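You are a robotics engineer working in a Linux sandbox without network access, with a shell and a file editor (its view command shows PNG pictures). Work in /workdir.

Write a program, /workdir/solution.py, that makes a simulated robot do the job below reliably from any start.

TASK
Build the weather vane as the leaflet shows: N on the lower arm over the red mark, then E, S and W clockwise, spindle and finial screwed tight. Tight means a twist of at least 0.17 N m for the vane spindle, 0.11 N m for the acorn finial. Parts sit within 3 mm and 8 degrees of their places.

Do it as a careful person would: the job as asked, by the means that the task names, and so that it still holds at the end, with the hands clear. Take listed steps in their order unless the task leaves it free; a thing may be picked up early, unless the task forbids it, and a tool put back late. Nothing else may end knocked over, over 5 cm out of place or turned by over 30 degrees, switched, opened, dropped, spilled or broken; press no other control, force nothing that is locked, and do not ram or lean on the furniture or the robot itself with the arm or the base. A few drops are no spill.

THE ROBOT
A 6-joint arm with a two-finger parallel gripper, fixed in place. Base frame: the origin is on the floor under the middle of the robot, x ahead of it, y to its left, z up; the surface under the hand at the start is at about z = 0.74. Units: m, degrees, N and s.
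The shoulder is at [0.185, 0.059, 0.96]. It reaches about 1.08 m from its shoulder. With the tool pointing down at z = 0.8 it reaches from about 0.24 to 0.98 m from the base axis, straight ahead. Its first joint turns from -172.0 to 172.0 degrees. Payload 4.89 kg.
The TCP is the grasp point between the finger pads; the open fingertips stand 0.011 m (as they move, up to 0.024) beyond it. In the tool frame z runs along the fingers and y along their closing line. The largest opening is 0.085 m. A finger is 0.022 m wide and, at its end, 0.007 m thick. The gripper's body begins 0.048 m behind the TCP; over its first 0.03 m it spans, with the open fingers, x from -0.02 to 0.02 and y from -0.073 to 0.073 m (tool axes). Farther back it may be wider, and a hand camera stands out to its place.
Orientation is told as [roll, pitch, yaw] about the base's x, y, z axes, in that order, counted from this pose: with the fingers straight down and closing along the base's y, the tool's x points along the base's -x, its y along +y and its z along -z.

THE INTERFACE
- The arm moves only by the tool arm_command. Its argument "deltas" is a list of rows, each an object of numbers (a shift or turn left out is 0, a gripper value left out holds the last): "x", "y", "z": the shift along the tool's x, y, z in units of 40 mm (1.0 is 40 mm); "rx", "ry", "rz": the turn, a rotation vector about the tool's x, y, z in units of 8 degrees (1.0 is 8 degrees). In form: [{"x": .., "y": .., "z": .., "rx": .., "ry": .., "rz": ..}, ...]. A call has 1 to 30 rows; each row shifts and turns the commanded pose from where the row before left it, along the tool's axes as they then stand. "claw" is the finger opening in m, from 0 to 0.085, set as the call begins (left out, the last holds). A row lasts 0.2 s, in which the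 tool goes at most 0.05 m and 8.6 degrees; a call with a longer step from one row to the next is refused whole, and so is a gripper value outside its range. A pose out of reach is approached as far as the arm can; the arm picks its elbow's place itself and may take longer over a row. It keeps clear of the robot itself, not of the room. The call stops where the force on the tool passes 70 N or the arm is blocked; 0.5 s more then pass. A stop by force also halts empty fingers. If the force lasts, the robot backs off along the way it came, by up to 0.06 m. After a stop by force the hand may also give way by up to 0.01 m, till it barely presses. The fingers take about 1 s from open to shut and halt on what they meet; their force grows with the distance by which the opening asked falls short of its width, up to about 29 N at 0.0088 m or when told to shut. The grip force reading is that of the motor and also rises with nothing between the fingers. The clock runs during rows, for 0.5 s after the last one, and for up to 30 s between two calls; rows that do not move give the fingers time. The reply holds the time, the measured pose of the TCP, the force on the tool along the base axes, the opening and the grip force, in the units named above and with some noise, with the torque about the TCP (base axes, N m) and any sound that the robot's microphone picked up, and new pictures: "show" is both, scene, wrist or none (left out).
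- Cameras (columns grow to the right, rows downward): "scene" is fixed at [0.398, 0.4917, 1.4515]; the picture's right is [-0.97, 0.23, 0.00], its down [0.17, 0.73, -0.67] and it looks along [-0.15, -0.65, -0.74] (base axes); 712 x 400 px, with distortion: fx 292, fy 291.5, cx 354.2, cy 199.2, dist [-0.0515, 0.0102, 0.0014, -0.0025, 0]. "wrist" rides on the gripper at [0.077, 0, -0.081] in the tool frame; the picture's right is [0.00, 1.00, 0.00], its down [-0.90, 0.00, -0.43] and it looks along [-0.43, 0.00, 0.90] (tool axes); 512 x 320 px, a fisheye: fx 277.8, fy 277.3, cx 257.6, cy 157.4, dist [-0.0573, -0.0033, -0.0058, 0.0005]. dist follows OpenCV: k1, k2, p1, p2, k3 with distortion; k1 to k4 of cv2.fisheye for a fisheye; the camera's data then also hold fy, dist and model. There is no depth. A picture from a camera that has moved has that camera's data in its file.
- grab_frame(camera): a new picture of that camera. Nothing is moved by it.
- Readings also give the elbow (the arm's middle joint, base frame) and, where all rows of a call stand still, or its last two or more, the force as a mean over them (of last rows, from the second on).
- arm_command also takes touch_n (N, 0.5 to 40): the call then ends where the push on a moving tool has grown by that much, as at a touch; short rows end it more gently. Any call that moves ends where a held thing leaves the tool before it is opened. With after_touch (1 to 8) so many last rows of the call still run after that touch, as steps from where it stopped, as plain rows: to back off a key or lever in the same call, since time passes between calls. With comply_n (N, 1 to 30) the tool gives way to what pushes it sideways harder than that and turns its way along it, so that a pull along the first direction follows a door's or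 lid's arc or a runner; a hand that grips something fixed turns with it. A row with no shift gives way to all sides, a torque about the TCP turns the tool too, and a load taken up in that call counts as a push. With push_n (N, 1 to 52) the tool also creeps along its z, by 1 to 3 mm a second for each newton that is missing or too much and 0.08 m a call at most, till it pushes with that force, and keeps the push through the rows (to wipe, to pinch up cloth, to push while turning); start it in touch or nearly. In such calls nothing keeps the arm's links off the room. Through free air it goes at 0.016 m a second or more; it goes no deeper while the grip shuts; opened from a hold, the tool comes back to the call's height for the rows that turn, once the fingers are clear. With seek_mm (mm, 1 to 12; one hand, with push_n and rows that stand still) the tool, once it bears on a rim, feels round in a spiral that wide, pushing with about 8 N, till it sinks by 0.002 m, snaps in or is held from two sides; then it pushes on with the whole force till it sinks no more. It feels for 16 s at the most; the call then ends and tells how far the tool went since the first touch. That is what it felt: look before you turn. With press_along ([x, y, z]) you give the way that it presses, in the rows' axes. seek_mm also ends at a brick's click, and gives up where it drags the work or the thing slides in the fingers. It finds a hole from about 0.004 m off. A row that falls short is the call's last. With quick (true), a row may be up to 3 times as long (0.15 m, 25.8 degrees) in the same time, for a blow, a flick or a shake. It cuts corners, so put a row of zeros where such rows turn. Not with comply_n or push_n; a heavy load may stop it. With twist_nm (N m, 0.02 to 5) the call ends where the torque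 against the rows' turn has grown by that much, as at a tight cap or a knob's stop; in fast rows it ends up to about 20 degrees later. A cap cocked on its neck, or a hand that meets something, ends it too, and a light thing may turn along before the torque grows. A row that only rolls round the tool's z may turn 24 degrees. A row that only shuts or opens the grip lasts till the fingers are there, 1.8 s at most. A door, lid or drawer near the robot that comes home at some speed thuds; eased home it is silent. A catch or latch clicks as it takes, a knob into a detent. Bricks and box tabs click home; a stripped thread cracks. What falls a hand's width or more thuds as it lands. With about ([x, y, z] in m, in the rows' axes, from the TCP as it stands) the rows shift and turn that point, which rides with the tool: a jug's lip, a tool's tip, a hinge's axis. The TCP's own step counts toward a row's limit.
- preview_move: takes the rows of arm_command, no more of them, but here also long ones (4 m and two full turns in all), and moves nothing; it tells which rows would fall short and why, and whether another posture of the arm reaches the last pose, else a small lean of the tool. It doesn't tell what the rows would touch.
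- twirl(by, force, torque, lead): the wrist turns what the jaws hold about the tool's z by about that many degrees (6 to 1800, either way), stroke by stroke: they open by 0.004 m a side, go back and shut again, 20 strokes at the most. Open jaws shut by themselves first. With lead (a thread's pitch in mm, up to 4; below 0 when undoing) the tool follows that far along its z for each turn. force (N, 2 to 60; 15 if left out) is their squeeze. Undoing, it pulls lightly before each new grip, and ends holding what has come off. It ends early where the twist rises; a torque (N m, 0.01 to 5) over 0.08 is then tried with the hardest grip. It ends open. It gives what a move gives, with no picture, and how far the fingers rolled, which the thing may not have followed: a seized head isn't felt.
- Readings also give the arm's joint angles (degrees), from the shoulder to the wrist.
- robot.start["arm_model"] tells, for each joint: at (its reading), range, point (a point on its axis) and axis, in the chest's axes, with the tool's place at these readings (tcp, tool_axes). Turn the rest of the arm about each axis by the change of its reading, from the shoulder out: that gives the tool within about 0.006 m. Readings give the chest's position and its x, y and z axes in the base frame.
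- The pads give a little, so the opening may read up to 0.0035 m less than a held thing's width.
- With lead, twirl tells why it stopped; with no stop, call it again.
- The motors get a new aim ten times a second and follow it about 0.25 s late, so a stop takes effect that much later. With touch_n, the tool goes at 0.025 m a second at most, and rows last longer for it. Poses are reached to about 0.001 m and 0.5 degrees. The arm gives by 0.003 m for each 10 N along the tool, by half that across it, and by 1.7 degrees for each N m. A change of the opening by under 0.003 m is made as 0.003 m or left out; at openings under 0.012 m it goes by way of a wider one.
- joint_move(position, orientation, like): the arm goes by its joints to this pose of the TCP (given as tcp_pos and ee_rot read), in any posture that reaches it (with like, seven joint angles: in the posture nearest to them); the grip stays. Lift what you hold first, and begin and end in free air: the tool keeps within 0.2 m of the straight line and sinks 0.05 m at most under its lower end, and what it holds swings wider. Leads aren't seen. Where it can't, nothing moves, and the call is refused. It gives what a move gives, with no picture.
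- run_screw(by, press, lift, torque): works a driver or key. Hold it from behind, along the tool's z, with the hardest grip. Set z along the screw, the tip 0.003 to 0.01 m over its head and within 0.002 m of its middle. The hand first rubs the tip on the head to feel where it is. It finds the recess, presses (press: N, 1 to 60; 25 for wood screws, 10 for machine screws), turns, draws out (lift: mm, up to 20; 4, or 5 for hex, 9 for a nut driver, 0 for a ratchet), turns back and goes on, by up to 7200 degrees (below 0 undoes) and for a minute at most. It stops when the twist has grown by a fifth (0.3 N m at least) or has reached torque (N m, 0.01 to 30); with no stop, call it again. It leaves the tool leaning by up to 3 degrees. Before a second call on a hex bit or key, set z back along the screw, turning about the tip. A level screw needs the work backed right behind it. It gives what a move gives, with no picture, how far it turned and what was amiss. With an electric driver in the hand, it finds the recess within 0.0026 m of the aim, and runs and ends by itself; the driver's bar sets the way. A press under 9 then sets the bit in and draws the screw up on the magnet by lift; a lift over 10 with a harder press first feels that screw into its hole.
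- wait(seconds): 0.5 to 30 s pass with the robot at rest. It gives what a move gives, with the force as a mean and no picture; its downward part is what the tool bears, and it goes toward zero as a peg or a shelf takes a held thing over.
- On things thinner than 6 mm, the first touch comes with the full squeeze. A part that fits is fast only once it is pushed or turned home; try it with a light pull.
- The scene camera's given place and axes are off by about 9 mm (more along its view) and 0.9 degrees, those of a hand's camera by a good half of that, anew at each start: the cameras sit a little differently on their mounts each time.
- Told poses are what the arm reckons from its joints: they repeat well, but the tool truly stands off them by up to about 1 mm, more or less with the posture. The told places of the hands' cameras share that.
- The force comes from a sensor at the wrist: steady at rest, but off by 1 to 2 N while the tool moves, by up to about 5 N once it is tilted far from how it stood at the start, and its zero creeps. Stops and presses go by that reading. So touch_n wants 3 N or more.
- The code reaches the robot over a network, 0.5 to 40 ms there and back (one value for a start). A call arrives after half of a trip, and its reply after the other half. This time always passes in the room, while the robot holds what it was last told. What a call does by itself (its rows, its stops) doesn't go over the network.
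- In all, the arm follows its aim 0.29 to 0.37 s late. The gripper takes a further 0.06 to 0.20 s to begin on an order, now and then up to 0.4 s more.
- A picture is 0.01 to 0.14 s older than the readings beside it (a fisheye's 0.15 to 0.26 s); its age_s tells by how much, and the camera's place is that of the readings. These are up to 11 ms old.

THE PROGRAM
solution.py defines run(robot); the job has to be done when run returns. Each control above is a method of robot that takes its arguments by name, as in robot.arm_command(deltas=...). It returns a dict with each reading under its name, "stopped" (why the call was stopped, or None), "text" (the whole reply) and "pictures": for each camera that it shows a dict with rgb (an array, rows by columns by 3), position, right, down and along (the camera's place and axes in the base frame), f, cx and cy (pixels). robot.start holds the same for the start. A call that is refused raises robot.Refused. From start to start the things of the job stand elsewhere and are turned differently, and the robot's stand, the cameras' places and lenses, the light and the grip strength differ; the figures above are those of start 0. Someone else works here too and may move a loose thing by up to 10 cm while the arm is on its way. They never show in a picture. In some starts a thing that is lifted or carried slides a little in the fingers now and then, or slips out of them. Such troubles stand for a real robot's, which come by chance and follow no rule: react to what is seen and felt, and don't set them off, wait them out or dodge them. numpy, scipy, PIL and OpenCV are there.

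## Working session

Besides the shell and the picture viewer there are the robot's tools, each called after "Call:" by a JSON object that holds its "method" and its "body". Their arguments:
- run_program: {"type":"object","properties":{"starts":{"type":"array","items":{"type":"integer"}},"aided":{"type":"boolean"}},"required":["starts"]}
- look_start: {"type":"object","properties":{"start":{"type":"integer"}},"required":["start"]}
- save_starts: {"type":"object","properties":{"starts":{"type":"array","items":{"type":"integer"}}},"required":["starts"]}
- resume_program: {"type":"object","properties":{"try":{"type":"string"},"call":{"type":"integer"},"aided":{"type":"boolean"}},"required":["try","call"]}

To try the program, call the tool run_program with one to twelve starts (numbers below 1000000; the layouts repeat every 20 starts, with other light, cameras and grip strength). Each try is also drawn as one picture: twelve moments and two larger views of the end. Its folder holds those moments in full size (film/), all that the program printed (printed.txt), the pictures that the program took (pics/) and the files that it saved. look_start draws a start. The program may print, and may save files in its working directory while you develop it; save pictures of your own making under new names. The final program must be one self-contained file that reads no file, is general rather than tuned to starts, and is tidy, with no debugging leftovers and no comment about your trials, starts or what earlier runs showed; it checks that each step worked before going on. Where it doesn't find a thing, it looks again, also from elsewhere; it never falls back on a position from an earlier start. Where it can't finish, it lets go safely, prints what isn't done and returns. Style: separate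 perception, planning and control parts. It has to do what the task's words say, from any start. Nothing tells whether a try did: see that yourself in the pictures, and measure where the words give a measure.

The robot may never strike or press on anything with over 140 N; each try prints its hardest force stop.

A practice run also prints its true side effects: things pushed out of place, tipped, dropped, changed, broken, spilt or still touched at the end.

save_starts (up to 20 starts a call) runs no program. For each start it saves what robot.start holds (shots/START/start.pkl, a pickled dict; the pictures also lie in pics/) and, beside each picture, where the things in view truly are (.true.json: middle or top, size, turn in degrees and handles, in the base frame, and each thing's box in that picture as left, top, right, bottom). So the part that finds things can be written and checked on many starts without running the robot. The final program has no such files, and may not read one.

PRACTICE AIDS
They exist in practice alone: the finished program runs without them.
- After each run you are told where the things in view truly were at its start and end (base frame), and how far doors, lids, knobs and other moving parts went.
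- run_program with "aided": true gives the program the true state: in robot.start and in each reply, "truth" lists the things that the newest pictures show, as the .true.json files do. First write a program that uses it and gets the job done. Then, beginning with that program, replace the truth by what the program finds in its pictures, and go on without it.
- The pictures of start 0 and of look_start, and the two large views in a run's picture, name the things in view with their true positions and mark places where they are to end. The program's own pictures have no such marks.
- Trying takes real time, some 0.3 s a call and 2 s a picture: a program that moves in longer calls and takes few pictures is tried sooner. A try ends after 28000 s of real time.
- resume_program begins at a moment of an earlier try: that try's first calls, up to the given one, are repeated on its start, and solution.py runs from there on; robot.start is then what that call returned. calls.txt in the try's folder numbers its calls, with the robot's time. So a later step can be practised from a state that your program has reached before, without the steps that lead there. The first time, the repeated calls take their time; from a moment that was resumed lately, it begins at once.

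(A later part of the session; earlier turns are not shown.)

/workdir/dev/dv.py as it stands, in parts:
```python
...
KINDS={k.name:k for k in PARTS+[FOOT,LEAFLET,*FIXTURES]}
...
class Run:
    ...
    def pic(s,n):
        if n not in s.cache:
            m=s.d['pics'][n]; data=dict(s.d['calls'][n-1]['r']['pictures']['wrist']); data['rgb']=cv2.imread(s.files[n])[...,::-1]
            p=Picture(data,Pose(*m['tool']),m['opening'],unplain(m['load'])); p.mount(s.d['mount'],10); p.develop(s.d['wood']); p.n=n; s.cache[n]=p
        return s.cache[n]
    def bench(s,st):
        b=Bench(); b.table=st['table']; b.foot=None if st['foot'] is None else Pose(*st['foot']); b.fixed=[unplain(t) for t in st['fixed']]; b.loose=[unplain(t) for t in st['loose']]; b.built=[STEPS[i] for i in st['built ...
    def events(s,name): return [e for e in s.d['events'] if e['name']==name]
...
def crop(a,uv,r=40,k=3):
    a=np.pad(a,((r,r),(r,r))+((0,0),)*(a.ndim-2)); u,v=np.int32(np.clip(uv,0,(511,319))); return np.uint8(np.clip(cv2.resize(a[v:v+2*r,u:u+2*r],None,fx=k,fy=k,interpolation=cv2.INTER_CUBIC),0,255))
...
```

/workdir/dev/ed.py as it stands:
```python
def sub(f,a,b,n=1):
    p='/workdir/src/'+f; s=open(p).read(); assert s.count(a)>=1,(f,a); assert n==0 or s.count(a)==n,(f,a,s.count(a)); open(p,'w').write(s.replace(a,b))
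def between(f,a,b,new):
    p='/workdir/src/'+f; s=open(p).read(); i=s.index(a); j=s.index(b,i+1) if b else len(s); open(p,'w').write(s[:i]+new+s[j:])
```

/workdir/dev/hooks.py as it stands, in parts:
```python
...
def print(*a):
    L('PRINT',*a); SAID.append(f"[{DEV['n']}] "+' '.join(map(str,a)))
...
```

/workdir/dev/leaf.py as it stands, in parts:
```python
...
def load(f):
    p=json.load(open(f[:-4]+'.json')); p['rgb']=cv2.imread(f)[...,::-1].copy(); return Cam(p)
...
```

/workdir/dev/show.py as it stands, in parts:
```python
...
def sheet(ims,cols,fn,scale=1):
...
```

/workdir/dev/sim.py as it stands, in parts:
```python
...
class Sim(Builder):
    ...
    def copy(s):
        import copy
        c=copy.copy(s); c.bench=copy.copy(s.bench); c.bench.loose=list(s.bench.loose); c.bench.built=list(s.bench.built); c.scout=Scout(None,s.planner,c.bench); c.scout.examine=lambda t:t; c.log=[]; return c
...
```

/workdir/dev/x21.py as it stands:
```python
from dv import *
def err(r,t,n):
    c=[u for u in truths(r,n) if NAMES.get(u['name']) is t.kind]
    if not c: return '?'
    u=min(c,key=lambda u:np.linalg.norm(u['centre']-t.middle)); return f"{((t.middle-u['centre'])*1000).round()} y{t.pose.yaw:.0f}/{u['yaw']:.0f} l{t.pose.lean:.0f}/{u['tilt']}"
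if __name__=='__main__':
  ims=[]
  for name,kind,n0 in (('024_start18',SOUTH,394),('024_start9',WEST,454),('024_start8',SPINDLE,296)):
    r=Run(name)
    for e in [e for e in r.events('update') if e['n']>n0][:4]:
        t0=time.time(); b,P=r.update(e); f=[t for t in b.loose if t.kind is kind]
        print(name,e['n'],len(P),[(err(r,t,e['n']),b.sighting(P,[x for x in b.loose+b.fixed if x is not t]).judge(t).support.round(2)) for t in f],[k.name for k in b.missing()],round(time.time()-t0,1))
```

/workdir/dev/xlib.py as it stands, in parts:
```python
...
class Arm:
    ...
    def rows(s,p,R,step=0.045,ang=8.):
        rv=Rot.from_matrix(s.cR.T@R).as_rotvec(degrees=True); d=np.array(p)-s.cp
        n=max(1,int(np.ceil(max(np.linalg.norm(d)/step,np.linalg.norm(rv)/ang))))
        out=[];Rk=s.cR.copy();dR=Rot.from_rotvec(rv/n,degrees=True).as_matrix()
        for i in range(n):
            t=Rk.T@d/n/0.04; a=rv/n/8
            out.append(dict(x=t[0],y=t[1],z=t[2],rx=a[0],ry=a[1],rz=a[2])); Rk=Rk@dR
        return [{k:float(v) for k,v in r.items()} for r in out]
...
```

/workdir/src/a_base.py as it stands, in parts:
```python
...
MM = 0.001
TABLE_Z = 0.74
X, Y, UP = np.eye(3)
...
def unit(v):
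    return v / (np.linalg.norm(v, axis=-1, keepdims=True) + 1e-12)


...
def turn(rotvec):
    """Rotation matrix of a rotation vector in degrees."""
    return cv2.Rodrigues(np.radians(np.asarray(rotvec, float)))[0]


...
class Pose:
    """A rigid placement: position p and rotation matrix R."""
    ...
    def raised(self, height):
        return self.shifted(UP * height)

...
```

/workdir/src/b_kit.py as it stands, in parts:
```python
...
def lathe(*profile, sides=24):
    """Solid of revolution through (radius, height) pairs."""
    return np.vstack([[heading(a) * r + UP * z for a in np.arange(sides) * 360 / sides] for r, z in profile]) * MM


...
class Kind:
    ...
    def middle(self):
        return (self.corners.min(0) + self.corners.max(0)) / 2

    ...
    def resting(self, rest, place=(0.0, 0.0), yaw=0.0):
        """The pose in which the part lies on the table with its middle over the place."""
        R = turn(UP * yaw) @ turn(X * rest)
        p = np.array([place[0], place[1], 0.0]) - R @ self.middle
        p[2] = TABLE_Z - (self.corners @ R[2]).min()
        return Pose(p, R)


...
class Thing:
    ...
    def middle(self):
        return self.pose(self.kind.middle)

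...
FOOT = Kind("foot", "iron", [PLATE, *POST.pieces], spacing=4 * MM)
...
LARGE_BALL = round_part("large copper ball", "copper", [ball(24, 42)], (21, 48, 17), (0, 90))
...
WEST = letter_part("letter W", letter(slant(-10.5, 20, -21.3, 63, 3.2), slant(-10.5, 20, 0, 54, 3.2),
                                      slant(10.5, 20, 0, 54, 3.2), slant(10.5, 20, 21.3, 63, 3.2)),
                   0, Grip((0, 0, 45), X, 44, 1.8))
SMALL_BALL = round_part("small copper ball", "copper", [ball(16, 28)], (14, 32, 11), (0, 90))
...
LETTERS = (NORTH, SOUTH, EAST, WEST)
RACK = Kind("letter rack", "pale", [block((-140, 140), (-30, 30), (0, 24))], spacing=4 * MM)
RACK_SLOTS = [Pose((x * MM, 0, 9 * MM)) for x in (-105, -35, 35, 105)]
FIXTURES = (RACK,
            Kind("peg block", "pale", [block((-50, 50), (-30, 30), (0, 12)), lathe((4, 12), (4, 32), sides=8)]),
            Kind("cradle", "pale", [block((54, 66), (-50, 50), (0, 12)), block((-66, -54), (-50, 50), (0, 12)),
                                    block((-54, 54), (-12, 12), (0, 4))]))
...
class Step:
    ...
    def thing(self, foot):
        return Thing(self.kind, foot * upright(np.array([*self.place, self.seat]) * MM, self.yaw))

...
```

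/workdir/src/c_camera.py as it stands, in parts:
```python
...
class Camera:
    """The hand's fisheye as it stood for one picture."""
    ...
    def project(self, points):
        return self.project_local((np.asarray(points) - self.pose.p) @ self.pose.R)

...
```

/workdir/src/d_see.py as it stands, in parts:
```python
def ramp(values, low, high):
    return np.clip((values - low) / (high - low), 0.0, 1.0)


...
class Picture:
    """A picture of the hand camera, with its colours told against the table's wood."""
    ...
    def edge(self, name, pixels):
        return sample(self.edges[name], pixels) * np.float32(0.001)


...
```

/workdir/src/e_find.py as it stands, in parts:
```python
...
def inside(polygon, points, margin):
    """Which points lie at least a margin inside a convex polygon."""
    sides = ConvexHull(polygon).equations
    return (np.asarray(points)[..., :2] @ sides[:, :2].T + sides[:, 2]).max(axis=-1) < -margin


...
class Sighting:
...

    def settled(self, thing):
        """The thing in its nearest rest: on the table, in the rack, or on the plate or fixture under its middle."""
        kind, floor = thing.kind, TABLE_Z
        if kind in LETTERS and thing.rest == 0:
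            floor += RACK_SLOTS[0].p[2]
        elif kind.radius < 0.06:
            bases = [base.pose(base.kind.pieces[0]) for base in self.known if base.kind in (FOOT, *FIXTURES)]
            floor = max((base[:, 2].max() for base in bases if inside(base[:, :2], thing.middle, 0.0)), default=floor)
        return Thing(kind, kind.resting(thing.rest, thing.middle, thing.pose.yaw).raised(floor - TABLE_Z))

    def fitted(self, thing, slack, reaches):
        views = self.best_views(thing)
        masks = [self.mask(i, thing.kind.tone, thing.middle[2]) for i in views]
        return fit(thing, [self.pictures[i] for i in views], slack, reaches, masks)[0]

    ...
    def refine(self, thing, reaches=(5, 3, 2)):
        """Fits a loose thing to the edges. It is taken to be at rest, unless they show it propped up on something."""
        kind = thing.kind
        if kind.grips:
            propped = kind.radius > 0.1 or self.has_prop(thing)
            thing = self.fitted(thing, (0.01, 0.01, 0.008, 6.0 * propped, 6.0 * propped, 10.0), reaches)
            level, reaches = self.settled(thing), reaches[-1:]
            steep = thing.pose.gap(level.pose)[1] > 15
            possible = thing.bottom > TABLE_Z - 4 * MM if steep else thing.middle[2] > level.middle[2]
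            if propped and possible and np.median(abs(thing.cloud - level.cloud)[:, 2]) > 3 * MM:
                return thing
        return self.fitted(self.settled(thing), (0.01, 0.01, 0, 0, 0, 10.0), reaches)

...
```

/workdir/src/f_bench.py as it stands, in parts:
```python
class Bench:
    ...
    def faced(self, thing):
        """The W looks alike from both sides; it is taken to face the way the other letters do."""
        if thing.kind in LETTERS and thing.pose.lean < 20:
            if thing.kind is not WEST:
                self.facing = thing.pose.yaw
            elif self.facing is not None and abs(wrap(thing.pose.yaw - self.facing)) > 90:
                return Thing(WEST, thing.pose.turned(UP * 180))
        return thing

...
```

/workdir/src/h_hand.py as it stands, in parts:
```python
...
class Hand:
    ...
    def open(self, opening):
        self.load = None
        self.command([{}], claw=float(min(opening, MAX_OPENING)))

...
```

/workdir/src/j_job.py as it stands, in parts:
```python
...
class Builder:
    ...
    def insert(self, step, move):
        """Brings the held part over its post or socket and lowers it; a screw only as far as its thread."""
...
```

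```bash
cd /workdir && cat src/j_job*
```

```text
# ======================================================================================================================
# The job
# ======================================================================================================================

class Builder:
    """Builds the vane step by step, checks each step and tries again where one went wrong."""
    ATTEMPTS = 8

    def __init__(self, robot):
        self.hand, self.bench = Hand(robot), Bench()
        self.planner = Planner(Kinematics(robot.start))
        self.scout = Scout(self.hand, self.planner, self.bench)
        self.tight, self.done, self.straight = [], [], {}

    def build(self):
        try:
            self.scout.get_bearings()
        except Trouble as trouble:
            print(f"Looking over the table: {trouble}.")
            self.scout.get_bearings()
        for step in STEPS:
            self.persist(step)
            self.done.append(step)
            for play in STRAIGHTEN_AFTER.get(step.kind, ()):
                self.straight[play.kind] = self.straighten(play)

    def left_to_do(self):
        return [f"fit the {step.kind.name}" for step in STEPS if step not in self.done] \
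            + [f"set the {kind.name} straight" for kind, straight in self.straight.items() if not straight]

    def persist(self, step):
        for attempt in range(self.ATTEMPTS):
            try:
                if attempt:
                    self.recover(step)
                return self.complete(step)
            except Lost:
                raise
            except Trouble as trouble:
                print(f"The {step.kind.name}: {trouble}.")
        raise Trouble(f"the {step.kind.name} could not be fitted")

    def complete(self, step):
        if step not in self.bench.built:
            self.add(step)
        seen = self.on_vane(step)
        if not seen:
            self.bench.built.remove(step)
            raise Trouble("it is not on the vane")
        if seen.pose.p[2] - step.thing(self.bench.foot).pose.p[2] > 3 * MM:
            self.reseat(step, seen)
            raise Trouble("it sat too high")
        if step.tight and step not in self.tight:
            self.tighten(step)

    def add(self, step):
        if step.kind is ARM:
            self.clear_the_way(step)
        thing, move = self.prepare(step)
        self.pick(thing, move.grasp)
        self.insert(step, move)
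        self.bench.built.append(step)
        if step.tight:
            self.screw(step)
        self.let_go(move.grasp.opening)

    def on_vane(self, step):
        """The part as it is found on the vane, or None. The iron washer does not show on the iron arms: it is felt."""
        if step.kind is not WASHER:
            return self.scout.inspect(step) or self.scout.inspect(step, 40)
        hand, washer = self.hand, step.thing(self.bench.foot)
        grasp = next(self.planner.clear_grasps(washer, self.space_without(step)), None)
        if not grasp:
            raise Trouble("there is no room to feel for it")
        self.scout.go(grasp.hover, grasp.width + 0.018)
        hand.feel(grasp.tool.raised(2 * MM), 5)
        found = abs(hand.close() - grasp.width) < 4 * MM
        self.let_go(grasp.width + 0.018)
        return washer if found else None

    def space_without(self, step):
        bench = self.bench
        return Space(self.planner.arm, bench.fixed + bench.loose + bench.vane([s for s in bench.built if s != step]))

    def recover(self, step):
        """Gets the hand empty and clear, and looks for what it may have lost."""
        hand, bench = self.hand, self.bench
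        if hand.load:
            return self.put_back()
        point = hand.pose.p
        self.let_go(hand.opening + 0.01)
        if step.kind in bench.missing() and step not in bench.built \
                and np.linalg.norm((point - step.thing(bench.foot).pose.p)[:2]) < 0.05 and self.on_vane(step):
            bench.built.append(step)
        else:
            self.scout.look_around(point)

    def finish(self):
        """Leaves the hand empty and high above the table."""
        for action in (self.put_back, self.scout.rise):
            try:
                action()
            except Trouble as trouble:
                print(f"While clearing the hand: {trouble}.")

    # Finding a part and making it ready.

    def find(self, kind):
        """The part of a kind that lies nearest to the foot, freshly examined."""
        bench, searches = self.bench, self.searches()
        for _ in range(14):
            guess = bench.nearest(kind, bench.foot.p)
            if guess:
                thing = self.scout.examine(guess)
                if thing:
                    return thing
                if kind in bench.missing():
                    self.scout.look_around(guess.middle)
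            elif next(searches, "none left") == "none left":
                break
        raise Lost(f"the {kind.name} was not found")

    def searches(self):
        """Ever more thorough searches for a missing part, also under the long ones."""
        yield self.scout.look_around(self.bench.foot.p, self.scout.SLANTED_VIEWS)
        yield self.scout.look_around(self.bench.foot.p)
        yield self.scout.survey()
        for cover in [thing for thing in self.bench.loose if thing.kind in (ARROW, ARM)]:
            cover = self.scout.examine(cover) if cover in self.bench.loose else None
            if cover:
                self.set_aside(cover)
                yield self.scout.look_around(cover.middle)
        yield self.scout.survey((), 0.26, 50)
        yield self.scout.survey((), 0.26, -50)

    def move_to_vane(self, thing, step, space):
        """Screws go on with the hand upright, and only a fallen letter goes on straight from lying."""
        if thing.kind in LETTERS:
            slide, most_tilt = 0.0, 50.0
        elif thing.pose.lean > 35:
            return None
        else:
            slide, most_tilt = (0.0, 1.0) if step.tight else (max(0.0, step.entry - step.seat - 20) * MM, 35.0)
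        return self.planner.move(thing, step.goals(self.bench.foot), space, slide, most_tilt)

    def prepare(self, step):
        """Finds the part and a move that takes it to the vane; stands it up or frees it first if need be."""
        for _ in range(5):
            thing = self.find(step.kind)
            move = self.move_to_vane(thing, step, self.scout.space())
            if move:
                return thing, move
            self.set_aside(thing)
        raise Trouble("no way to take it was found")

    def set_aside(self, thing, depth=0):
        """Puts a part on open table, as upright as it can get; what is in the way of that is set aside instead."""
        bench, planner, space = self.bench, self.planner, self.scout.space()
        rests = (0, *sorted(rest for rest in thing.kind.rests + thing.kind.tips if 0 < rest < thing.rest), thing.rest)
        for rest in dict.fromkeys(thing.kind.rests if thing.kind in LETTERS and thing.rest == 0 else rests):
            spots = planner.free_spots(thing, rest, bench)
            move = planner.move(thing, spots, space) or planner.move(thing, spots, space, 9 * MM, 58.0)
            if move:
                self.pick(thing, move.grasp)
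                return self.put_down(move)
        covered = any(other in bench.loose for other in space.without(thing).lying_on(thing))
        move = None if covered else planner.drag(thing, space, bench.table)
        if move:
            return self.drag(thing, move)
        blockers = planner.blockers(thing, space, bench.loose)
        if not blockers or depth > 1:
            raise NoWay(f"the {thing.kind.name} cannot be reached")
        blocker = self.scout.examine(blockers[0])
        if blocker:
            self.set_aside(blocker, depth + 1)

    def clear_the_way(self, step):
        """Sets aside the later parts that the vane's arms would keep the hand from."""
        bench = self.bench
        for later in STEPS[STEPS.index(step) + 1:]:
            space = Space(self.planner.arm, bench.vane(STEPS[:STEPS.index(later)]))
            for thing in [t for t in bench.loose if t.kind is later.kind and t.kind is not ARM]:
                if np.linalg.norm(thing.middle - bench.foot.p) > 0.2 + thing.kind.radius:
                    continue
                if self.move_to_vane(thing, later, space) if thing.kind in LETTERS else \
                        self.planner.easy_to_take(thing, space):
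                    continue
                thing = self.scout.examine(thing)
                if thing:
                    with suppress(NoWay):
                        self.set_aside(thing)

    # Handling.

    def pick(self, thing, grasp):
        """Takes a part and lifts it clear."""
        hand = self.hand
        self.take(thing, grasp)
        space, cloud = self.scout.space(), hand.carried.cloud
        lift = next((h for h in np.arange(0.02, 0.14, 0.01) if space.distance(cloud + UP * h) > 0.01), 0.03)
        hand.follow([self.planner.arm.drawn_in(hand.pose.raised(lift))], 6 * MM)

    def drag(self, thing, move):
        """Takes a part and draws it out level; where it catches, it is left."""
        hand, grasp = self.hand, move.grasp
        self.take(thing, grasp)
        lifted = hand.pose.raised(self.planner.DRAG_HEIGHT)
        try:
            if not hand.follow([lifted, lifted.shifted((move.goal.p - thing.pose.p) * (1, 1, 0))], 5 * MM, touch_n=4):
                raise Trouble(f"the {thing.kind.name} caught on something")
        except Trouble:
            hand.open(grasp.opening)
            way_out = self.planner.exit(hand.pose, grasp.opening, self.scout.space(), 0.035, True)
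            hand.follow([way_out] if way_out else [lifted, grasp.hover], 0.01)
            raise
        self.set_down(move)

    def take(self, thing, grasp):
        """Takes hold of a loose part after a last look from close by."""
        self.scout.go(grasp.hover, grasp.opening)
        shift = self.bench.last_look(thing, self.scout.snap())
        if shift is None:
            raise Trouble(f"the {thing.kind.name} is no longer where it was")
        self.take_hold(replace(grasp, tool=shift * grasp.tool))
        self.bench.loose.remove(thing)

    def take_hold(self, grasp):
        """Comes in on a part by feel and shuts the fingers on it; failing that, the hand goes back."""
        hand, tool = self.hand, grasp.tool
        try:
            near = tool.shifted(unit(grasp.hover.p - tool.p) * 0.022)
            if not (hand.follow([near], 0.015, touch_n=6) and hand.feel(tool, 5)) and hand.pose.gap(tool)[0] > 2 * MM:
                raise Trouble("the fingers met something on their way down")
            hand.settle(tool)
            hand.shut(grasp.width, grasp.load, grasp.width if grasp.loose else 5 * MM)
        except Trouble:
            self.planner.failed.append(tool)
            hand.open(grasp.opening)
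            hand.follow([grasp.hover], 0.01)
            raise

    def put_down(self, move):
        self.scout.go(move.grasp.tool_for(move.goal).raised(0.035))
        self.set_down(move)

    def set_down(self, move):
        """Lowers the held part onto the table or into the rack, and lets go."""
        kind, tool = move.grasp.load.kind, move.grasp.tool_for(move.goal)
        if kind in LETTERS and move.goal.lean < 20:
            self.lower(tool, 15 * MM)
        else:
            self.hand.feel(tool.raised(move.short or -4 * MM), 3.5)
        self.bench.loose.append(Thing(kind, move.goal))
        self.let_go(move.grasp.opening)

    def put_back(self):
        """Puts down whatever the hand holds, on the nearest free spot."""
        hand = self.hand
        if hand.load:
            thing, space = hand.carried, self.scout.space()
            grasp = Grasp(hand.pose, hand.load, hand.opening, hand.opening + 0.018, 0.0)
            for rest in sorted(thing.kind.rests, key=lambda rest: rest != thing.rest):
                for goal in self.planner.free_spots(thing, rest, self.bench):
                    for _, short in self.planner.release(grasp, goal, space, 0.015, 60.0):
                        return self.put_down(Move(grasp, goal, short))
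            raise Trouble(f"there is no place to put the {thing.kind.name} down")

    def let_go(self, opening):
        hand = self.hand
        hand.open(opening)
        away = hand.pose.shifted(-0.02 * hand.pose.R[:, 2])
        hand.follow([away, self.planner.arm.drawn_in(away.raised(0.03))], 0.012)
        space = self.scout.space()
        rise = next((h for h in np.arange(0, 0.12, 0.02) if space.room(hand.pose.raised(h), MAX_OPENING) > 0.02), 0.0)
        if rise:
            hand.follow([self.planner.arm.drawn_in(hand.pose.raised(rise))], 0.02)

    # Fitting.

    def insert(self, step, move):
        """Brings the held part over its post or socket and lowers it; a screw only as far as its thread."""
        on_foot = self.bench.foot.inverse() * move.grasp.tool_for(move.goal)
        depth = (step.entry - step.seat) * MM
        for _ in range(3):
            seated = self.line_up(on_foot, depth + 0.025)
            if self.set_on_thread(seated.raised(depth)) if step.tight else self.lower(seated, depth, move.short):
                return
            self.hand.follow([self.hand.pose.raised(seated.p[2] + depth + 0.025 - self.hand.pose.p[2])], 0.01)
        raise Trouble("it would not go home")

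    def line_up(self, on_foot, height):
        """Hovers over the seat until a picture shows the foot where it is reckoned; gives the hand's seated pose."""
        for _ in range(4):
            foot = self.bench.foot
            self.scout.go((foot * on_foot).raised(height))
            if not self.bench.track_foot([self.scout.snap()]):
                self.scout.relocate_foot()
            elif self.bench.foot.gap(foot)[0] < 3 * MM:
                return self.bench.foot * on_foot
        raise Trouble("the foot could not be made out")

    def lower(self, seated, depth, short=0.0):
        """Lowers the held part by feel, seeking its way where it catches; tells whether it went home.

        A part that has slid in the fingers bears on its seat early: that much is allowed once seeking gains nothing."""
        hand = self.hand
        hand.arrive(seated.raised(depth + 5 * MM))
        for _ in range(4):
            hand.descend(seated.p[2] + short - 1.5 * MM)
            caught = hand.pose.p[2]
            if caught - seated.p[2] < short + 3.5 * MM:
                return True
            hand.seek()
            sunk, height = caught - hand.pose.p[2], hand.pose.p[2] - seated.p[2]
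            if sunk < 1.5 * MM or (sunk > depth - 2 * MM > 10 * MM):
                return height < short + 9 * MM
        return False

    def set_on_thread(self, entry):
        hand = self.hand
        hand.arrive(entry.raised(5 * MM))
        if hand.descend(entry.p[2] - 5 * MM):
            return False
        return hand.pose.p[2] < entry.p[2] - 0.5 * MM or hand.seek()

    def reseat(self, step, seen):
        """Takes hold of a part that sits too high on the vane, and works it down."""
        seat = step.thing(self.bench.foot).pose
        move = self.planner.rework(seen, seat, self.space_without(step), 1.0 if step.tight else 50.0)
        if not move:
            raise Trouble("it sits too high, out of the fingers' reach")
        self.scout.go(move.grasp.hover, move.grasp.opening)
        self.take_hold(move.grasp)
        try:
            if step.tight:
                self.screw(step)
            else:
                self.hand.seek()
        finally:
            self.let_go(move.grasp.opening)

    def screw(self, step):
        """Runs a screw part down until the twist rises. The pads may also slip on it, which is not felt."""
        for _ in range(4):
            stop = self.hand.twirl(900, 1.6 * step.tight, 1.25)
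            if stop:
                if "torque asked for" in stop:
                    self.tight.append(step)
                return

    def tighten(self, step):
        """Turns a screw part on until the twist is well above what is asked, or is all that the pads can give."""
        twists = []
        for _ in range(3):
            twists = sorted(twists + self.wrench(step))[-3:]
            if np.mean(twists) > 1.5 * step.tight:
                break
        if np.mean(twists) < 1.2 * step.tight:
            raise Trouble("it is not tight yet")
        self.tight.append(step)

    def wrench(self, step):
        """Takes a screw part by its thickest girth and turns it in small steps; gives the twist felt at each."""
        hand, axis = self.hand, self.bench.foot.p
        grasp = self.planner.wrench(step.thing(self.bench.foot), self.scout.space())
        if not grasp:
            raise Trouble("there is no room to tighten it")
        self.scout.go(grasp.tool.shifted(-0.07 * grasp.tool.R[:, 2]), grasp.opening)
        try:
            hand.feel(grasp.tool, 5)
            hand.settle(grasp.tool)
            zero, twists = hand.resting_twist(axis), []
            hand.shut(grasp.width)
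            while len(twists) < 6 or (len(twists) < 12 and np.mean(twists[-3:]) < 1.7 * step.tight):
                hand.pivot(-4.3, axis)
                twists.append(hand.twist(axis) - zero)
            return twists
        finally:
            hand.open(grasp.opening)
            hand.follow([hand.pose.shifted(-0.07 * hand.pose.R[:, 2])], 0.012)

    def straighten(self, play):
        """Screwing drags the arms round on their square and swings the arrow; tells whether they are set straight."""
        for _ in range(7):
            try:
                step = next((s for s in STEPS if s.kind is play.kind and self.turn_of(s) > play.allowed), None)
                if not step:
                    return True
                self.pinch(step, play)
            except Trouble as trouble:
                print(f"Setting the {play.kind.name} straight: {trouble}.")
        return False

    def turn_of(self, step):
        seen = self.scout.inspect(step) or self.scout.inspect(step, 40)
        return abs(wrap(seen.pose.yaw - step.thing(self.bench.foot).pose.yaw)) if seen else np.inf

    def pinch(self, step, play):
        """Closes the fingers where a part should lie, which brings it there."""
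        hand, poses = self.hand, self.planner.aligner(play, step.thing(self.bench.foot).pose, self.scout.space())
        if not poses:
            raise Trouble("there is no room for the fingers")
        tool, hover = poses
        self.scout.go(hover, MAX_OPENING)
        try:
            if hand.feel(tool, 4):
                hand.settle(tool)
                hand.open(play.opening * MM)
        finally:
            hand.open(MAX_OPENING)
            hand.follow([hover], 0.012)


def run(robot):
    builder = Builder(robot)
    try:
        builder.build()
    except Trouble as trouble:
        print(f"Stopped: {trouble}.")
    builder.finish()
    left = builder.left_to_do()
    print(f"Not done: {', '.join(left)}." if left else "The weather vane is built.")
```

```bash
cd /workdir && sed -n 125,178p src/g_plan.py; cat dev/dv.py dev/x32.py; cat dev/hooks.py
```

```text
    tool: Pose
    load: Thing
    width: float
    opening: float
    cost: float
    hover: Pose = None
    loose: bool = False

    def tool_for(self, pose):
        """The hand's pose that puts the part at this pose."""
        return pose * self.load.pose.inverse()

    def varied(self, gap, lift, penalty):
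        """The same grasp with a gap beside each pad on the way in, and the hand a little higher on the part."""
        tool = self.tool.raised(lift)
        load = Thing(self.load.kind, tool.inverse() * self.tool * self.load.pose)
        opening = float(np.clip(self.width + 2 * gap, 0.016, MAX_OPENING))
        return replace(self, tool=tool, load=load, opening=opening, cost=self.cost + penalty)


@dataclass
class Move:
    """A grasp and the pose to which it takes the part; the fingers let go this much above it."""
    grasp: Grasp
    goal: Pose
    short: float = 0.0


def pinches(thing):
    """Grips from every side, which hold a small lying part well enough to drag it."""
    kind = thing.kind
    belly = thing.pose(np.array(kind.grips[-1].point) * MM) if kind.round else thing.middle
    for angle in range(0, 180, 15):
        along, across = ((thing.cloud - belly) @ heading(angle + side) for side in (0, 90))
        span = along[abs(across) < 12 * MM]
        point = thing.pose.inverse()(belly + heading(angle) * (span.min() + span.max()) / 2)
        if np.ptp(span) < 0.07:
            yield Grip(point / MM, heading(angle) @ thing.pose.R, np.ptp(span) / MM,
                       np.clip((belly[2] - thing.bottom) / MM - 1.2, 1.8, 6), loose=True)


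def grasps(thing, tilts, dragging=False):
    """All ways to put the pads on a part, with their closing line level and their corners off what it rests on."""
    kind, grips = thing.kind, list(thing.kind.grips)
    if dragging:
        grips += kind.handles or (pinches(thing) if thing.rest else ())
    for order, grip in enumerate(grips):
        point, width = thing.pose(np.array(grip.point) * MM), grip.width * MM
        height = (point[2] - max(thing.bottom, TABLE_Z)) / MM
        spins = range(0, 180, 15) if kind.round and not grip.loose else (0,)
        for spin, sign, tilt in product(spins, (1, -1), tilts):
            axis = sign * thing.pose.R @ turn(UP * spin) @ grip.axis
            if abs(axis[2]) > (0.15 if kind.round else 0.4):
                continue
import sys,pickle,glob,time,os
sys.path.insert(0,'/workdir/dev')
from show import sheet
for f in sorted(glob.glob('/workdir/src/[a-z]_*.py')): exec(compile(open(f).read(),f,'exec'))
np.set_printoptions(precision=2,suppress=True,linewidth=170)
def pose_of(o): return Pose(o['tcp_pos'],Rotation.from_euler('xyz',o['ee_rot'],degrees=True).as_matrix()@FINGERS_DOWN)
def pics_of(L,err=np.zeros(6),margin=18,wood=None):
    P=[Picture(l['pic'],pose_of(l['o']),l['o']['width']) for l in L]
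    for p in P: p.mount(err,margin)
    if wood is None: wood=wood_colour(P[5:10] if len(P)>10 else P)
    for p in P: p.develop(wood)
    return P
def overlay(p,things,k=2,gam=0.7,mask=True):
    im=cv2.resize(np.uint8(255*(p.rgb/255)**gam),None,fx=k,fy=k,interpolation=cv2.INTER_CUBIC)
    if mask:
        c,_=cv2.findContours(cv2.resize(np.uint8(p.free),None,fx=k,fy=k,interpolation=cv2.INTER_NEAREST),cv2.RETR_LIST,cv2.CHAIN_APPROX_NONE); cv2.drawContours(im,c,-1,(255,0,255),1)
    for t in things:
        if not p.faces(t): continue
        for _,uv in contours(p.camera,t.kind.pieces,t.pose):
            cv2.polylines(im,[np.int32(((uv+0.5)*k-0.5)*16)],False,(0,255,255),1,cv2.LINE_AA,4)
    return im

def grid(im,m,step=0.01):
    im=np.ascontiguousarray(np.uint8(np.clip(im,0,255)))
    k=int(round(step/m.cell))
    im[::k,::k]=(0,255,255); im[1::k*5,::k*5]=(255,0,0);im[::k*5,1::k*5]=(255,0,0)
    return im
NAMES={'vane foot':FOOT,'iron skirt':SKIRT,'large copper ball':LARGE_BALL,'wide brass collar':COLLAR,'compass arm':ARM,'iron washer':WASHER,'small copper ball':SMALL_BALL,'small brass ring':RING,'vane arrow':ARROW,'east letter':EAST,'north letter':NORTH,'west letter':WEST,'south letter':SOUTH,'vane spindle':SPINDLE,'acorn finial':FINIAL}
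PARTS=[SKIRT,LARGE_BALL,COLLAR,ARM,ARM,WASHER,SPINDLE,*LETTERS,SMALL_BALL,RING,ARROW,RING,FINIAL]
def compare(found,truth):
    out=[]
    for t in found:
        c=[u for u in truth if NAMES.get(u['name']) is t.kind]
        if not c: out.append(f"{t.kind.name[-6:]}:?f{getattr(t,'fill',0):.2f}"); continue
        u=min(c,key=lambda u:np.linalg.norm(u['centre']-t.middle)); e=(t.middle-u['centre'])*1000
        y=wrap(t.pose.yaw-u['yaw']); y=0 if t.kind.round and t.pose.lean<20 else (wrap(2*y)/2 if t.kind in(ARM,WEST) else y)
        bad=np.abs(e).max()>3 or abs(y)>4 or abs(t.pose.lean-u['tilt'])>4
        out.append((f"**{t.kind.name}:{e.round(0)} y{y:.0f} l{t.pose.lean:.0f}/{u['tilt']}" if bad else f"{t.kind.name[-6:]}:{np.abs(e).max():.1f}")+f" f{getattr(t,'fill',0):.2f}")
    return ' | '.join(out)
KINDS={k.name:k for k in PARTS+[FOOT,LEAFLET,*FIXTURES]}
def unplain(t): return None if t is None else Thing(KINDS[t[0]],Pose(t[1],t[2]))
class Run:
    def __init__(s,name):
        s.dir=glob.glob(f'/workdir/runs/{name}*')[0] if not os.path.isdir(f'/workdir/runs/{name}') else f'/workdir/runs/{name}'
        s.d=pickle.load(open(s.dir+'/log.pkl','rb')); s.cache={}
        s.files=dict(zip(sorted(s.d['pics']),sorted(glob.glob(s.dir+'/pics/*_wrist.png'),key=lambda f:int(os.path.basename(f).split('_')[0]))[-len(s.d['pics']):]))
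    def pic(s,n):
        if n not in s.cache:
            m=s.d['pics'][n]; data=dict(s.d['calls'][n-1]['r']['pictures']['wrist']); data['rgb']=cv2.imread(s.files[n])[...,::-1]
            p=Picture(data,Pose(*m['tool']),m['opening'],unplain(m['load'])); p.mount(s.d['mount'],10); p.develop(s.d['wood']); p.n=n; s.cache[n]=p
        return s.cache[n]
    def bench(s,st):
        b=Bench(); b.table=st['table']; b.foot=None if st['foot'] is None else Pose(*st['foot']); b.fixed=[unplain(t) for t in st['fixed']]; b.loose=[unplain(t) for t in st['loose']]; b.built=[STEPS[i] for i in st['built']]; b.facing=st['facing']; return b
    def events(s,name): return [e for e in s.d['events'] if e['name']==name]
    def truth(s,n=None):
        T={}
        for c in s.d['calls'][:n]:
            for t in c['r'].get('truth') or []: T[(t['name'],tuple(np.round(t['centre'],2)))]=t
        return list(T.values())
    def update(s,e):
        b=s.bench(e['state']); P=[s.pic(n) for n in e['args'][0]]
        D=[t for t in b.loose+b.fixed if len(e['args'])>2 and any(t.kind.name==u[0] and np.allclose(t.pose.p,u[1]) for u in e['args'][2])]
        b.update(P,e['args'][1],D); return b,P
def crop(a,uv,r=40,k=3):
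    a=np.pad(a,((r,r),(r,r))+((0,0),)*(a.ndim-2)); u,v=np.int32(np.clip(uv,0,(511,319))); return np.uint8(np.clip(cv2.resize(a[v:v+2*r,u:u+2*r],None,fx=k,fy=k,interpolation=cv2.INTER_CUBIC),0,255))
def zoom(p,c,things=(),r=40,k=4,tones=True):
    uv=p.camera.project(np.array(c)); im=overlay(p,things,k=k); u,v=np.int32(np.clip(uv,0,(511,319)))
    im=np.pad(im,((r*k,r*k),(r*k,r*k),(0,0)))[v*k:(v+2*r)*k,u*k:(u+2*r)*k]
    return [im]+[crop(np.dstack([p.tone('brass')+p.tone('copper')*.5,p.tone('pale'),p.tone('iron')])*255,uv,r,k)]*tones

def truths(r,n):
    T=[]
    for c in r.d['calls'][max(0,n-70):n][::-1]:
        for t in c['r'].get('truth') or []:
            if not any(u['name']==t['name'] and (np.linalg.norm(np.subtract(u['centre'],t['centre']))<.02 or t['name'] not in('compass arm','small brass ring')) for u in T): T.append(t)
    return T
from x21 import *
import pickle
# collect ball sightings: (run, event n, kind, truth)
cases=[]
for d in sorted(glob.glob('/workdir/runs/02[0-9]_*')):
    name=os.path.basename(d)
    if not os.path.exists(d+'/log.pkl') or name.startswith('026'): continue
    r=Run(name)
    for e in r.events('update'):
        if len(e['args'])>2 and len(e['args'][2])==1 and 'ball' in e['args'][2][0][0]:
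            k=e['args'][2][0][0]; T=[t for c in r.d['calls'][e['n']-3:e['n']] for t in c['r'].get('truth') or [] if t['name']==k]
            if T: cases.append((name,e['n'],k,T[-1]['tilt'],T[-1]['yaw'],T[-1]['centre'],e['args'][0]))
pickle.dump(cases,open('balls.pkl','wb'))
print(len(cases),[(c[0][2:],c[1],c[2][0],c[3]) for c in cases if c[3] not in (0,)])
ims=[]; R={}
for c in [c for c in cases if c[3] not in (0,180)][:22]+[c for c in cases if c[3] in (0,180)][::12][:6]:
    r=R.setdefault(c[0],Run(c[0]))
    for n in c[6][:2]:
        im=zoom(r.pic(n),c[5],[],r=36,k=2,tones=False)[0].copy(); cv2.putText(im,str(c[3]),(2,14),0,0.5,(255,255,255)); ims.append(im)
sheet(ims,8,'a.png')


# ---- development only ----
import pickle, time, sys, traceback, builtins
NAMES={'vane foot':FOOT,'iron skirt':SKIRT,'large copper ball':LARGE_BALL,'wide brass collar':COLLAR,'compass arm':ARM,'iron washer':WASHER,'small copper ball':SMALL_BALL,'small brass ring':RING,'vane arrow':ARROW,'east letter':EAST,'north letter':NORTH,'west letter':WEST,'south letter':SOUTH,'vane spindle':SPINDLE,'acorn finial':FINIAL}
DEV=dict(calls=[],events=[],n=0,truth=[],depth=0,t0=time.time())
LOGF=open('log.txt','w')
def L(*a):
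    c=DEV['calls'][-1]['r']['clock'] if DEV['calls'] else 0
    LOGF.write(f"{DEV['n']:4d} {c:6.0f} "+'  '*DEV['depth']+' '.join(map(str,a))+'\n'); LOGF.flush()
SAID=[]
def print(*a):
    L('PRINT',*a); SAID.append(f"[{DEV['n']}] "+' '.join(map(str,a)))
class Rec:
    def __init__(s,r): s.r=r; s.start=r.start; s.Refused=r.Refused
    def __getattr__(s,name):
        def f(**k):
            if time.time()-DEV['t0']>DEV.get('cap',4200) or len(SAID)>DEV.get('most',7): raise RuntimeError('cap')
            o=getattr(s.r,name)(**k); DEV['n']+=1
            r={a:b for a,b in o.items() if a not in('pictures','text','chest axes','chest position')}
            r['pictures']={c:{a:b for a,b in p.items() if a!='rgb'} for c,p in o.get('pictures',{}).items()}
            DEV['calls'].append(dict(name=name,k={a:(b if a!='deltas' else len(b)) for a,b in k.items()},r=r))
            if o.get('truth'): DEV['truth']=o['truth']
            if o.get('sound'): L('SOUND',o['sound'])
            ex=[l for l in o['text'].split('\n') if not l.startswith(('clock','tcp_pos','ee_rot','contact_force','mean force','ft_torque','width','grasp_force','joint','elbow','chest'))and l.strip()]
            if (ex and 'show' not in k) or 'push_n' in k or k.get('claw')==0: L('.',name,{a:b for a,b in k.items() if a not in('deltas','press_along')},o['tcp_pos'],'w',o['width'],'F',o['contact_force'],' | '.join(ex)[:200])
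            return o
        return f
def short(x):
    if isinstance(x,Thing):
        s=f"{x.kind.name}@{np.round((x.middle-(0,0,TABLE_Z))*1000).astype(int).tolist()}y{x.pose.yaw:.0f}l{x.pose.lean:.0f}"
        c=[u for u in DEV['truth'] if NAMES.get(u['name']) is x.kind]
        if c:
            u=min(c,key=lambda u:np.linalg.norm(u['centre']-x.middle)); s+=f"<err{np.round((x.middle-u['centre'])*1000,1).tolist()} y{u['yaw']:.0f} l{u['tilt']}>"
        return s
    if isinstance(x,Pose): return f"P{np.round(x.p*1000,1).tolist()}y{x.yaw:.1f}l{x.lean:.0f}"
    if isinstance(x,Step): return x.kind.name
    if isinstance(x,Kind): return x.name
    if isinstance(x,Play): return x.kind.name
    if isinstance(x,Grasp): return f"G({short(x.tool)} w{x.width*1000:.0f}/{x.opening*1000:.0f} c{x.cost:.1f})"
    if isinstance(x,Move): return f"M({short(x.grasp)} -> {short(x.goal)} s{x.short*1000:.0f})"
    if isinstance(x,Picture): return f"pic{x.n}"
    if isinstance(x,Verdict): return f"V(v{x.in_view:.2f} c{x.contrast:.2f} s{x.support:.2f})"
    if isinstance(x,(list,tuple)): return '['+' '.join(map(short,x))+']'
    if isinstance(x,np.ndarray): return str(np.round(x,3).tolist()) if x.size<8 else '..'
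    if isinstance(x,float): return f'{x:.4g}'
    if isinstance(x,(Space,Bench)): return ''
    return str(x)
def plain(t): return None if t is None else (t.kind.name,t.pose.p,t.pose.R)
def state(b): return dict(table=b.table,foot=None if b.foot is None else (b.foot.p,b.foot.R),fixed=[plain(t) for t in b.fixed],loose=[plain(t) for t in b.loose],built=[STEPS.index(s) for s in b.built],facing=b.facing)
def trace(cls,name,enter=False,keep=False,after=None):
    f=getattr(cls,name)
    def g(self,*a,**k):
        t=time.time()
        if keep:
            DEV['events'].append(dict(name=name,n=DEV['n'],state=state(DEV['b'].bench),args=[[p.n for p in x] if isinstance(x,list) and x and isinstance(x[0],Picture) else x.n if isinstance(x,Picture) else plain(x) if isinstance(x,Thing) else STEPS.index(x) if isinstance(x,Step) else [plain(y) if isinstance(y,Thing) else y for y in x] if isinstance(x,list) else None if isinstance(x,(Space,Grasp,Move,Kind,Pose)) else x for x in a]))
        if enter: L(name,*map(short,a)); DEV['depth']+=1
        try: r=f(self,*a,**k)
        finally:
            if enter: DEV['depth']-=1
        if not enter: L(name,*[short(x)[:150] for x in a],'=>',short(r),after(self) if after else '',f'({time.time()-t:.1f}s)')
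        return r
    setattr(cls,name,g)
_pic=Hand.picture
PICS={}
def _picture(self):
    p=_pic(self); p.n=DEV['n']; PICS[p.n]=dict(tool=(p.tool.p,p.tool.R),opening=p.opening,load=plain(p.load)); return p
Hand.picture=_picture
for n in ('complete','set_aside','pick','insert','put_down','screw','tighten','recover','clear_the_way','reseat','put_back','straighten','pinch','drag','wrench'): trace(Builder,n,True,n in('complete','set_aside'))
for n in ('survey','look_around','relocate_foot','read_letters'): trace(Scout,n,True)
for n in ('examine',): trace(Scout,n)
for n in ('move_to_vane','on_vane','turn_of'): trace(Builder,n)
for n in ('feel','twist'): trace(Hand,n,after=lambda h:short(h.pose)+str(h.reply['contact_force']))
for n in ('track_foot','find_foot'): trace(Bench,n,keep=True,after=lambda b:short(b.vane()[:1]))
trace(Bench,'search_plate'); trace(Bench,'last_look',keep=True); trace(Bench,'seen_on_vane',keep=True)
trace(Bench,'update',keep=True,after=lambda b:'missing '+short(b.missing()))
_search=Sighting.search
def _s(self,kinds,*a):
    r=_search(self,kinds,*a)
    for t in r: L('  found',short(t))
    return r
Sighting.search=_s
_way=Planner.way
def _w(self,a,b,space,opening,load=None):
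    r=_way(self,a,b,space,opening,load)
    m=min(space.room(t,opening,load=load) for t in r[::2])
    if m<0.003: L('TIGHT WAY',round(m*1000,1),short(a),short(b))
    return r
Planner.way=_w
_cal=calibrate
def calibrate(*a):
    r=_cal(*a); L('calibrate',short(r)); return r
_init=Builder.__init__
def _i(self,r): _init(self,r); DEV['b']=self
Builder.__init__=_i
_run=run
def run(robot):
    try: _run(Rec(robot))
    except Exception: L(traceback.format_exc()); builtins.print(traceback.format_exc()[-300:] if 'RuntimeError' not in traceback.format_exc() else 'cap')
    b=DEV['b']
    pickle.dump(dict(calls=DEV['calls'],events=DEV['events'],pics=PICS,mount=b.scout.mount_error,wood=b.scout.wood,end=state(b.bench),start={k:v for k,v in robot.start.items() if k!='pictures'}),open('log.pkl','wb'))
    builtins.print(f"built {len(b.bench.built)} calls {DEV['n']} pics {len(PICS)} {time.time()-DEV['t0']:.0f}s; "+' / '.join(SAID)[:400])
```

```bash
cd /workdir && cat > /tmp/e1.py <<'EOF'
import sys; sys.path.insert(0,'dev')
from ed import *
between('e_find.py','''    def settled(self, thing):''','''    def fitted(self''','''    def settled(self, thing):
        """The thing in its nearest rest: on the table, in the rack, or on the plate or fixture under its middle."""
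        kind, height = thing.kind, 0.0
        for base in self.known if kind.radius < 0.06 else ():
            slab = base.pose(base.kind.pieces[0])
            if base.kind in (FOOT, *FIXTURES) and inside(slab[:, :2], thing.middle, 0.0):
                height = slab[:, 2].max() - TABLE_Z
        if kind in LETTERS and thing.rest == 0 and (height > 0.02 or all(t.kind is not RACK for t in self.known)):
            height = RACK_SLOTS[0].p[2]
        return Thing(kind, kind.resting(thing.rest, thing.middle, thing.pose.yaw).raised(height))

''')
sub('e_find.py',"if propped and possible and np.median(abs(thing.cloud - level.cloud)[:, 2]) > 3 * MM:","if possible and (steep or propped) and np.median(abs(thing.cloud - level.cloud)[:, 2]) > 3 * MM:")
sub('f_bench.py','''        if thing.kind in LETTERS and thing.pose.lean < 20:
            if thing.kind is not WEST:''','''        if thing.kind in LETTERS and thing.pose.lean < 20 and thing.bottom > TABLE_Z + 4 * MM:
            if thing.kind is not WEST:''')
EOF
cat dev/ed.py; python3 /tmp/e1.py; grep -n "def settled" -A14 src/e_find.py; cat dev/x21.py
```

```text
def sub(f,a,b,n=1):
    p='/workdir/src/'+f; s=open(p).read(); assert s.count(a)>=1,(f,a); assert n==0 or s.count(a)==n,(f,a,s.count(a)); open(p,'w').write(s.replace(a,b))
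def between(f,a,b,new):
    p='/workdir/src/'+f; s=open(p).read(); i=s.index(a); j=s.index(b,i+1) if b else len(s); open(p,'w').write(s[:i]+new+s[j:])
172:    def settled(self, thing):
173-        """The thing in its nearest rest: on the table, in the rack, or on the plate or fixture under its middle."""
174-        kind, height = thing.kind, 0.0
175-        for base in self.known if kind.radius < 0.06 else ():
176-            slab = base.pose(base.kind.pieces[0])
177-            if base.kind in (FOOT, *FIXTURES) and inside(slab[:, :2], thing.middle, 0.0):
178-                height = slab[:, 2].max() - TABLE_Z
179-        if kind in LETTERS and thing.rest == 0 and (height > 0.02 or all(t.kind is not RACK for t in self.known)):
180-            height = RACK_SLOTS[0].p[2]
181-        return Thing(kind, kind.resting(thing.rest, thing.middle, thing.pose.yaw).raised(height))
182-
183-    def fitted(self, thing, slack, reaches):
184-        views = self.best_views(thing)
185-        masks = [self.mask(i, thing.kind.tone, thing.middle[2]) for i in views]
186-        return fit(thing, [self.pictures[i] for i in views], slack, reaches, masks)[0]
from dv import *
def err(r,t,n):
    c=[u for u in truths(r,n) if NAMES.get(u['name']) is t.kind]
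    if not c: return '?'
    u=min(c,key=lambda u:np.linalg.norm(u['centre']-t.middle)); return f"{((t.middle-u['centre'])*1000).round()} y{t.pose.yaw:.0f}/{u['yaw']:.0f} l{t.pose.lean:.0f}/{u['tilt']}"
if __name__=='__main__':
  ims=[]
  for name,kind,n0 in (('024_start18',SOUTH,394),('024_start9',WEST,454),('024_start8',SPINDLE,296)):
    r=Run(name)
    for e in [e for e in r.events('update') if e['n']>n0][:4]:
        t0=time.time(); b,P=r.update(e); f=[t for t in b.loose if t.kind is kind]
        print(name,e['n'],len(P),[(err(r,t,e['n']),b.sighting(P,[x for x in b.loose+b.fixed if x is not t]).judge(t).support.round(2)) for t in f],[k.name for k in b.missing()],round(time.time()-t0,1))
```

```bash
cd /workdir/dev && cat > x33.py <<'EOF'
from x21 import *
import pickle
cases=pickle.load(open('balls.pkl','rb'))
out=[]; R={}
for c in cases:
    if c[0] not in R: R={c[0]:Run(c[0])}
    r=R[c[0]]; e=[e for e in r.events('update') if e['n']==c[1]][0]
    P=[r.pic(n) for n in c[6]]
    b=r.bench(e['state'])
    kind=KINDS[c[2]]
    # keep light data
    out.append(dict(c=c,P=P,state=e['state']))
    for p in P:
        p.tones={k:v for k,v in p.tones.items()}
pickle.dump([dict(c=o['c'],state=o['state'],P=[dict(rgb=p.rgb,dark=p.edges['dark'],copper=p.tones['copper'],cedge=p.edges['copper'],free=p.free,cam=(p.camera.pose.p,p.camera.pose.R,p.camera.focal,p.camera.middle,p.camera.dist)) for p in o['P']]) for o in out],open('/tmp/ballpics.pkl','wb'))
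print([(c[0][1:],c[1],c[2][0],c[3],c[4]) for c in cases if c[3] not in (0,)])
EOF
export OMP_NUM_THREADS=1; time python3 x33.py; ls -la /tmp/ballpics.pkl
```

```text
[('24_start10', 426, 's', 180, -73.0), ('24_start8', 117, 'l', 180, 159.0), ('24_start9', 160, 's', 141, 96.0), ('27_start50', 124, 'l', 141, 167.0), ('27_start50', 138, 'l', 60, 132.0), ('27_start50', 175, 'l', 60, 166.0), ('27_start50', 211, 'l', 60, -164.0), ('27_start50', 231, 'l', 80, -165.0), ('27_start50', 273, 'l', 80, -149.0), ('27_start50', 289, 'l', 180, -24.0)]
-rw-r--r-- 1 agent agent 336573167 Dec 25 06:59 /tmp/ballpics.pkl
real	0m12.522s
user	0m10.984s
sys	0m1.243s
```

```bash
cd /workdir/dev && cat > x34.py <<'EOF'
from x21 import *
import pickle
D=pickle.load(open('/tmp/ballpics.pkl','rb'))
class Q: pass
def mk(d):
    p=Picture.__new__(Picture); c=Camera.__new__(Camera); c.pose=Pose(*d['cam'][:2]); c.focal,c.middle,c.dist=d['cam'][2:]
    p.camera=c; p.rgb=d['rgb']; p.edges={'dark':d['dark'],'copper':d['cedge']}; p.tones={'copper':d['copper']}; p.free=d['free']; p.shape=p.free.shape; return p
BORE={LARGE_BALL:8.5*MM,SMALL_BALL:4.5*MM}
def bore_scores(kind,middle,P,bore):
    angles=[(0,0)]+[(t,y) for t in range(5,91,5) for y in np.arange(0,360,5/np.sin(np.radians(t)))]
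    turns=np.array([turn(UP*y)@turn(X*t) for t,y in angles])
    ring=lathe((bore/MM,0),sides=16)
    total=np.zeros(len(angles))
    for p,end in product(P,(1,-1)):
        mouth=middle+end*turns[:,:,2]*kind.middle[2]
        facing=(unit(p.camera.pose.p-mouth)*turns[:,:,2]).sum(1)*end
        within,without=(p.edge('dark',p.camera.project(mouth[:,None]+k*ring@turns.transpose(0,2,1))) for k in (0.65,1.3))
        total+=np.clip(within-without,-0.1,0.15).mean(1)*ramp(facing,0.1,0.5)
    return angles,total
if __name__=='__main__':
  ims=[]; rows=[]
  for d in D:
    c=d['c']; kind=KINDS[c[2]]; P=[mk(x) for x in d['P']]
    t0=time.time()
    angles,s=bore_scores(kind,np.array(c[5]),P,BORE[kind]); i=np.argmax(s)
    rows.append((c[0],c[1],c[2][0],c[3],angles[i][0],round(angles[i][1]),round(s[i],3),round(s[0],3)))
    if c[3] not in (0,180) or angles[i][0]>10 or s[i]<0.1: print(rows[-1],round(time.time()-t0,2))
  up=np.array([r[6:] for r in rows if r[3] in(0,180) and r[2]=='l']); print(np.percentile(up,[0,10,50,90],axis=0))
  up=np.array([r[6:] for r in rows if r[3] in(0,180) and r[2]=='s']); print(np.percentile(up,[0,10,50,90],axis=0))
  print(Counter(r[4] for r in rows if r[3] in (0,180)))
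EOF
export OMP_NUM_THREADS=1; time python3 x34.py
```

```text
('024_start9', 160, 's', 141, 30, 260, np.float64(0.285), np.float64(-0.173)) 0.02
('027_start50', 124, 'l', 141, 35, 148, np.float64(0.3), np.float64(-0.095)) 0.02
('027_start50', 138, 'l', 60, 55, 305, np.float64(0.156), np.float64(-0.094)) 0.02
('027_start50', 175, 'l', 60, 40, 132, np.float64(0.134), np.float64(-0.059)) 0.02
('027_start50', 211, 'l', 60, 40, 124, np.float64(0.126), np.float64(-0.062)) 0.02
('027_start50', 231, 'l', 80, 30, 350, np.float64(0.155), np.float64(-0.06)) 0.02
('027_start50', 273, 'l', 80, 30, 0, np.float64(0.13), np.float64(-0.065)) 0.02
[[0.16 0.14]
 [0.18 0.18]
 [0.3  0.3 ]
 [0.3  0.3 ]]
[[0.3  0.25]
 [0.3  0.27]
 [0.3  0.3 ]
 [0.3  0.3 ]]
Counter({0: 85, 5: 22})
real	0m3.218s
user	0m2.721s
sys	0m0.486s
```

```bash
cd /workdir/dev && cat > x35.py <<'EOF'
from x34 import *
ims=[]
sel=[d for d in D if d['c'][3] not in (0,180)]+[d for d in D if d['c'][3] in (0,180) and d['c'][2][0]=='l'][::14]+[d for d in D if d['c'][3] in (0,180) and d['c'][2][0]=='s'][::28]
for d in sel:
    c=d['c']; P=[mk(x) for x in d['P']]
    for p in P:
        uv=p.camera.project(np.array(c[5]))
        im=crop(255*(p.rgb/255)**0.6,uv,36,3).copy(); cv2.putText(im,f"{c[3]} y{c[4]}",(2,14),0,0.5,(255,255,255)); ims.append(im)
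        ims.append(crop(np.dstack([p.edges['dark']*0.3+60]*3),uv,36,3))
sheet(ims,8,'a.png')
EOF
python3 x35.py
```

```text
(no output)
```

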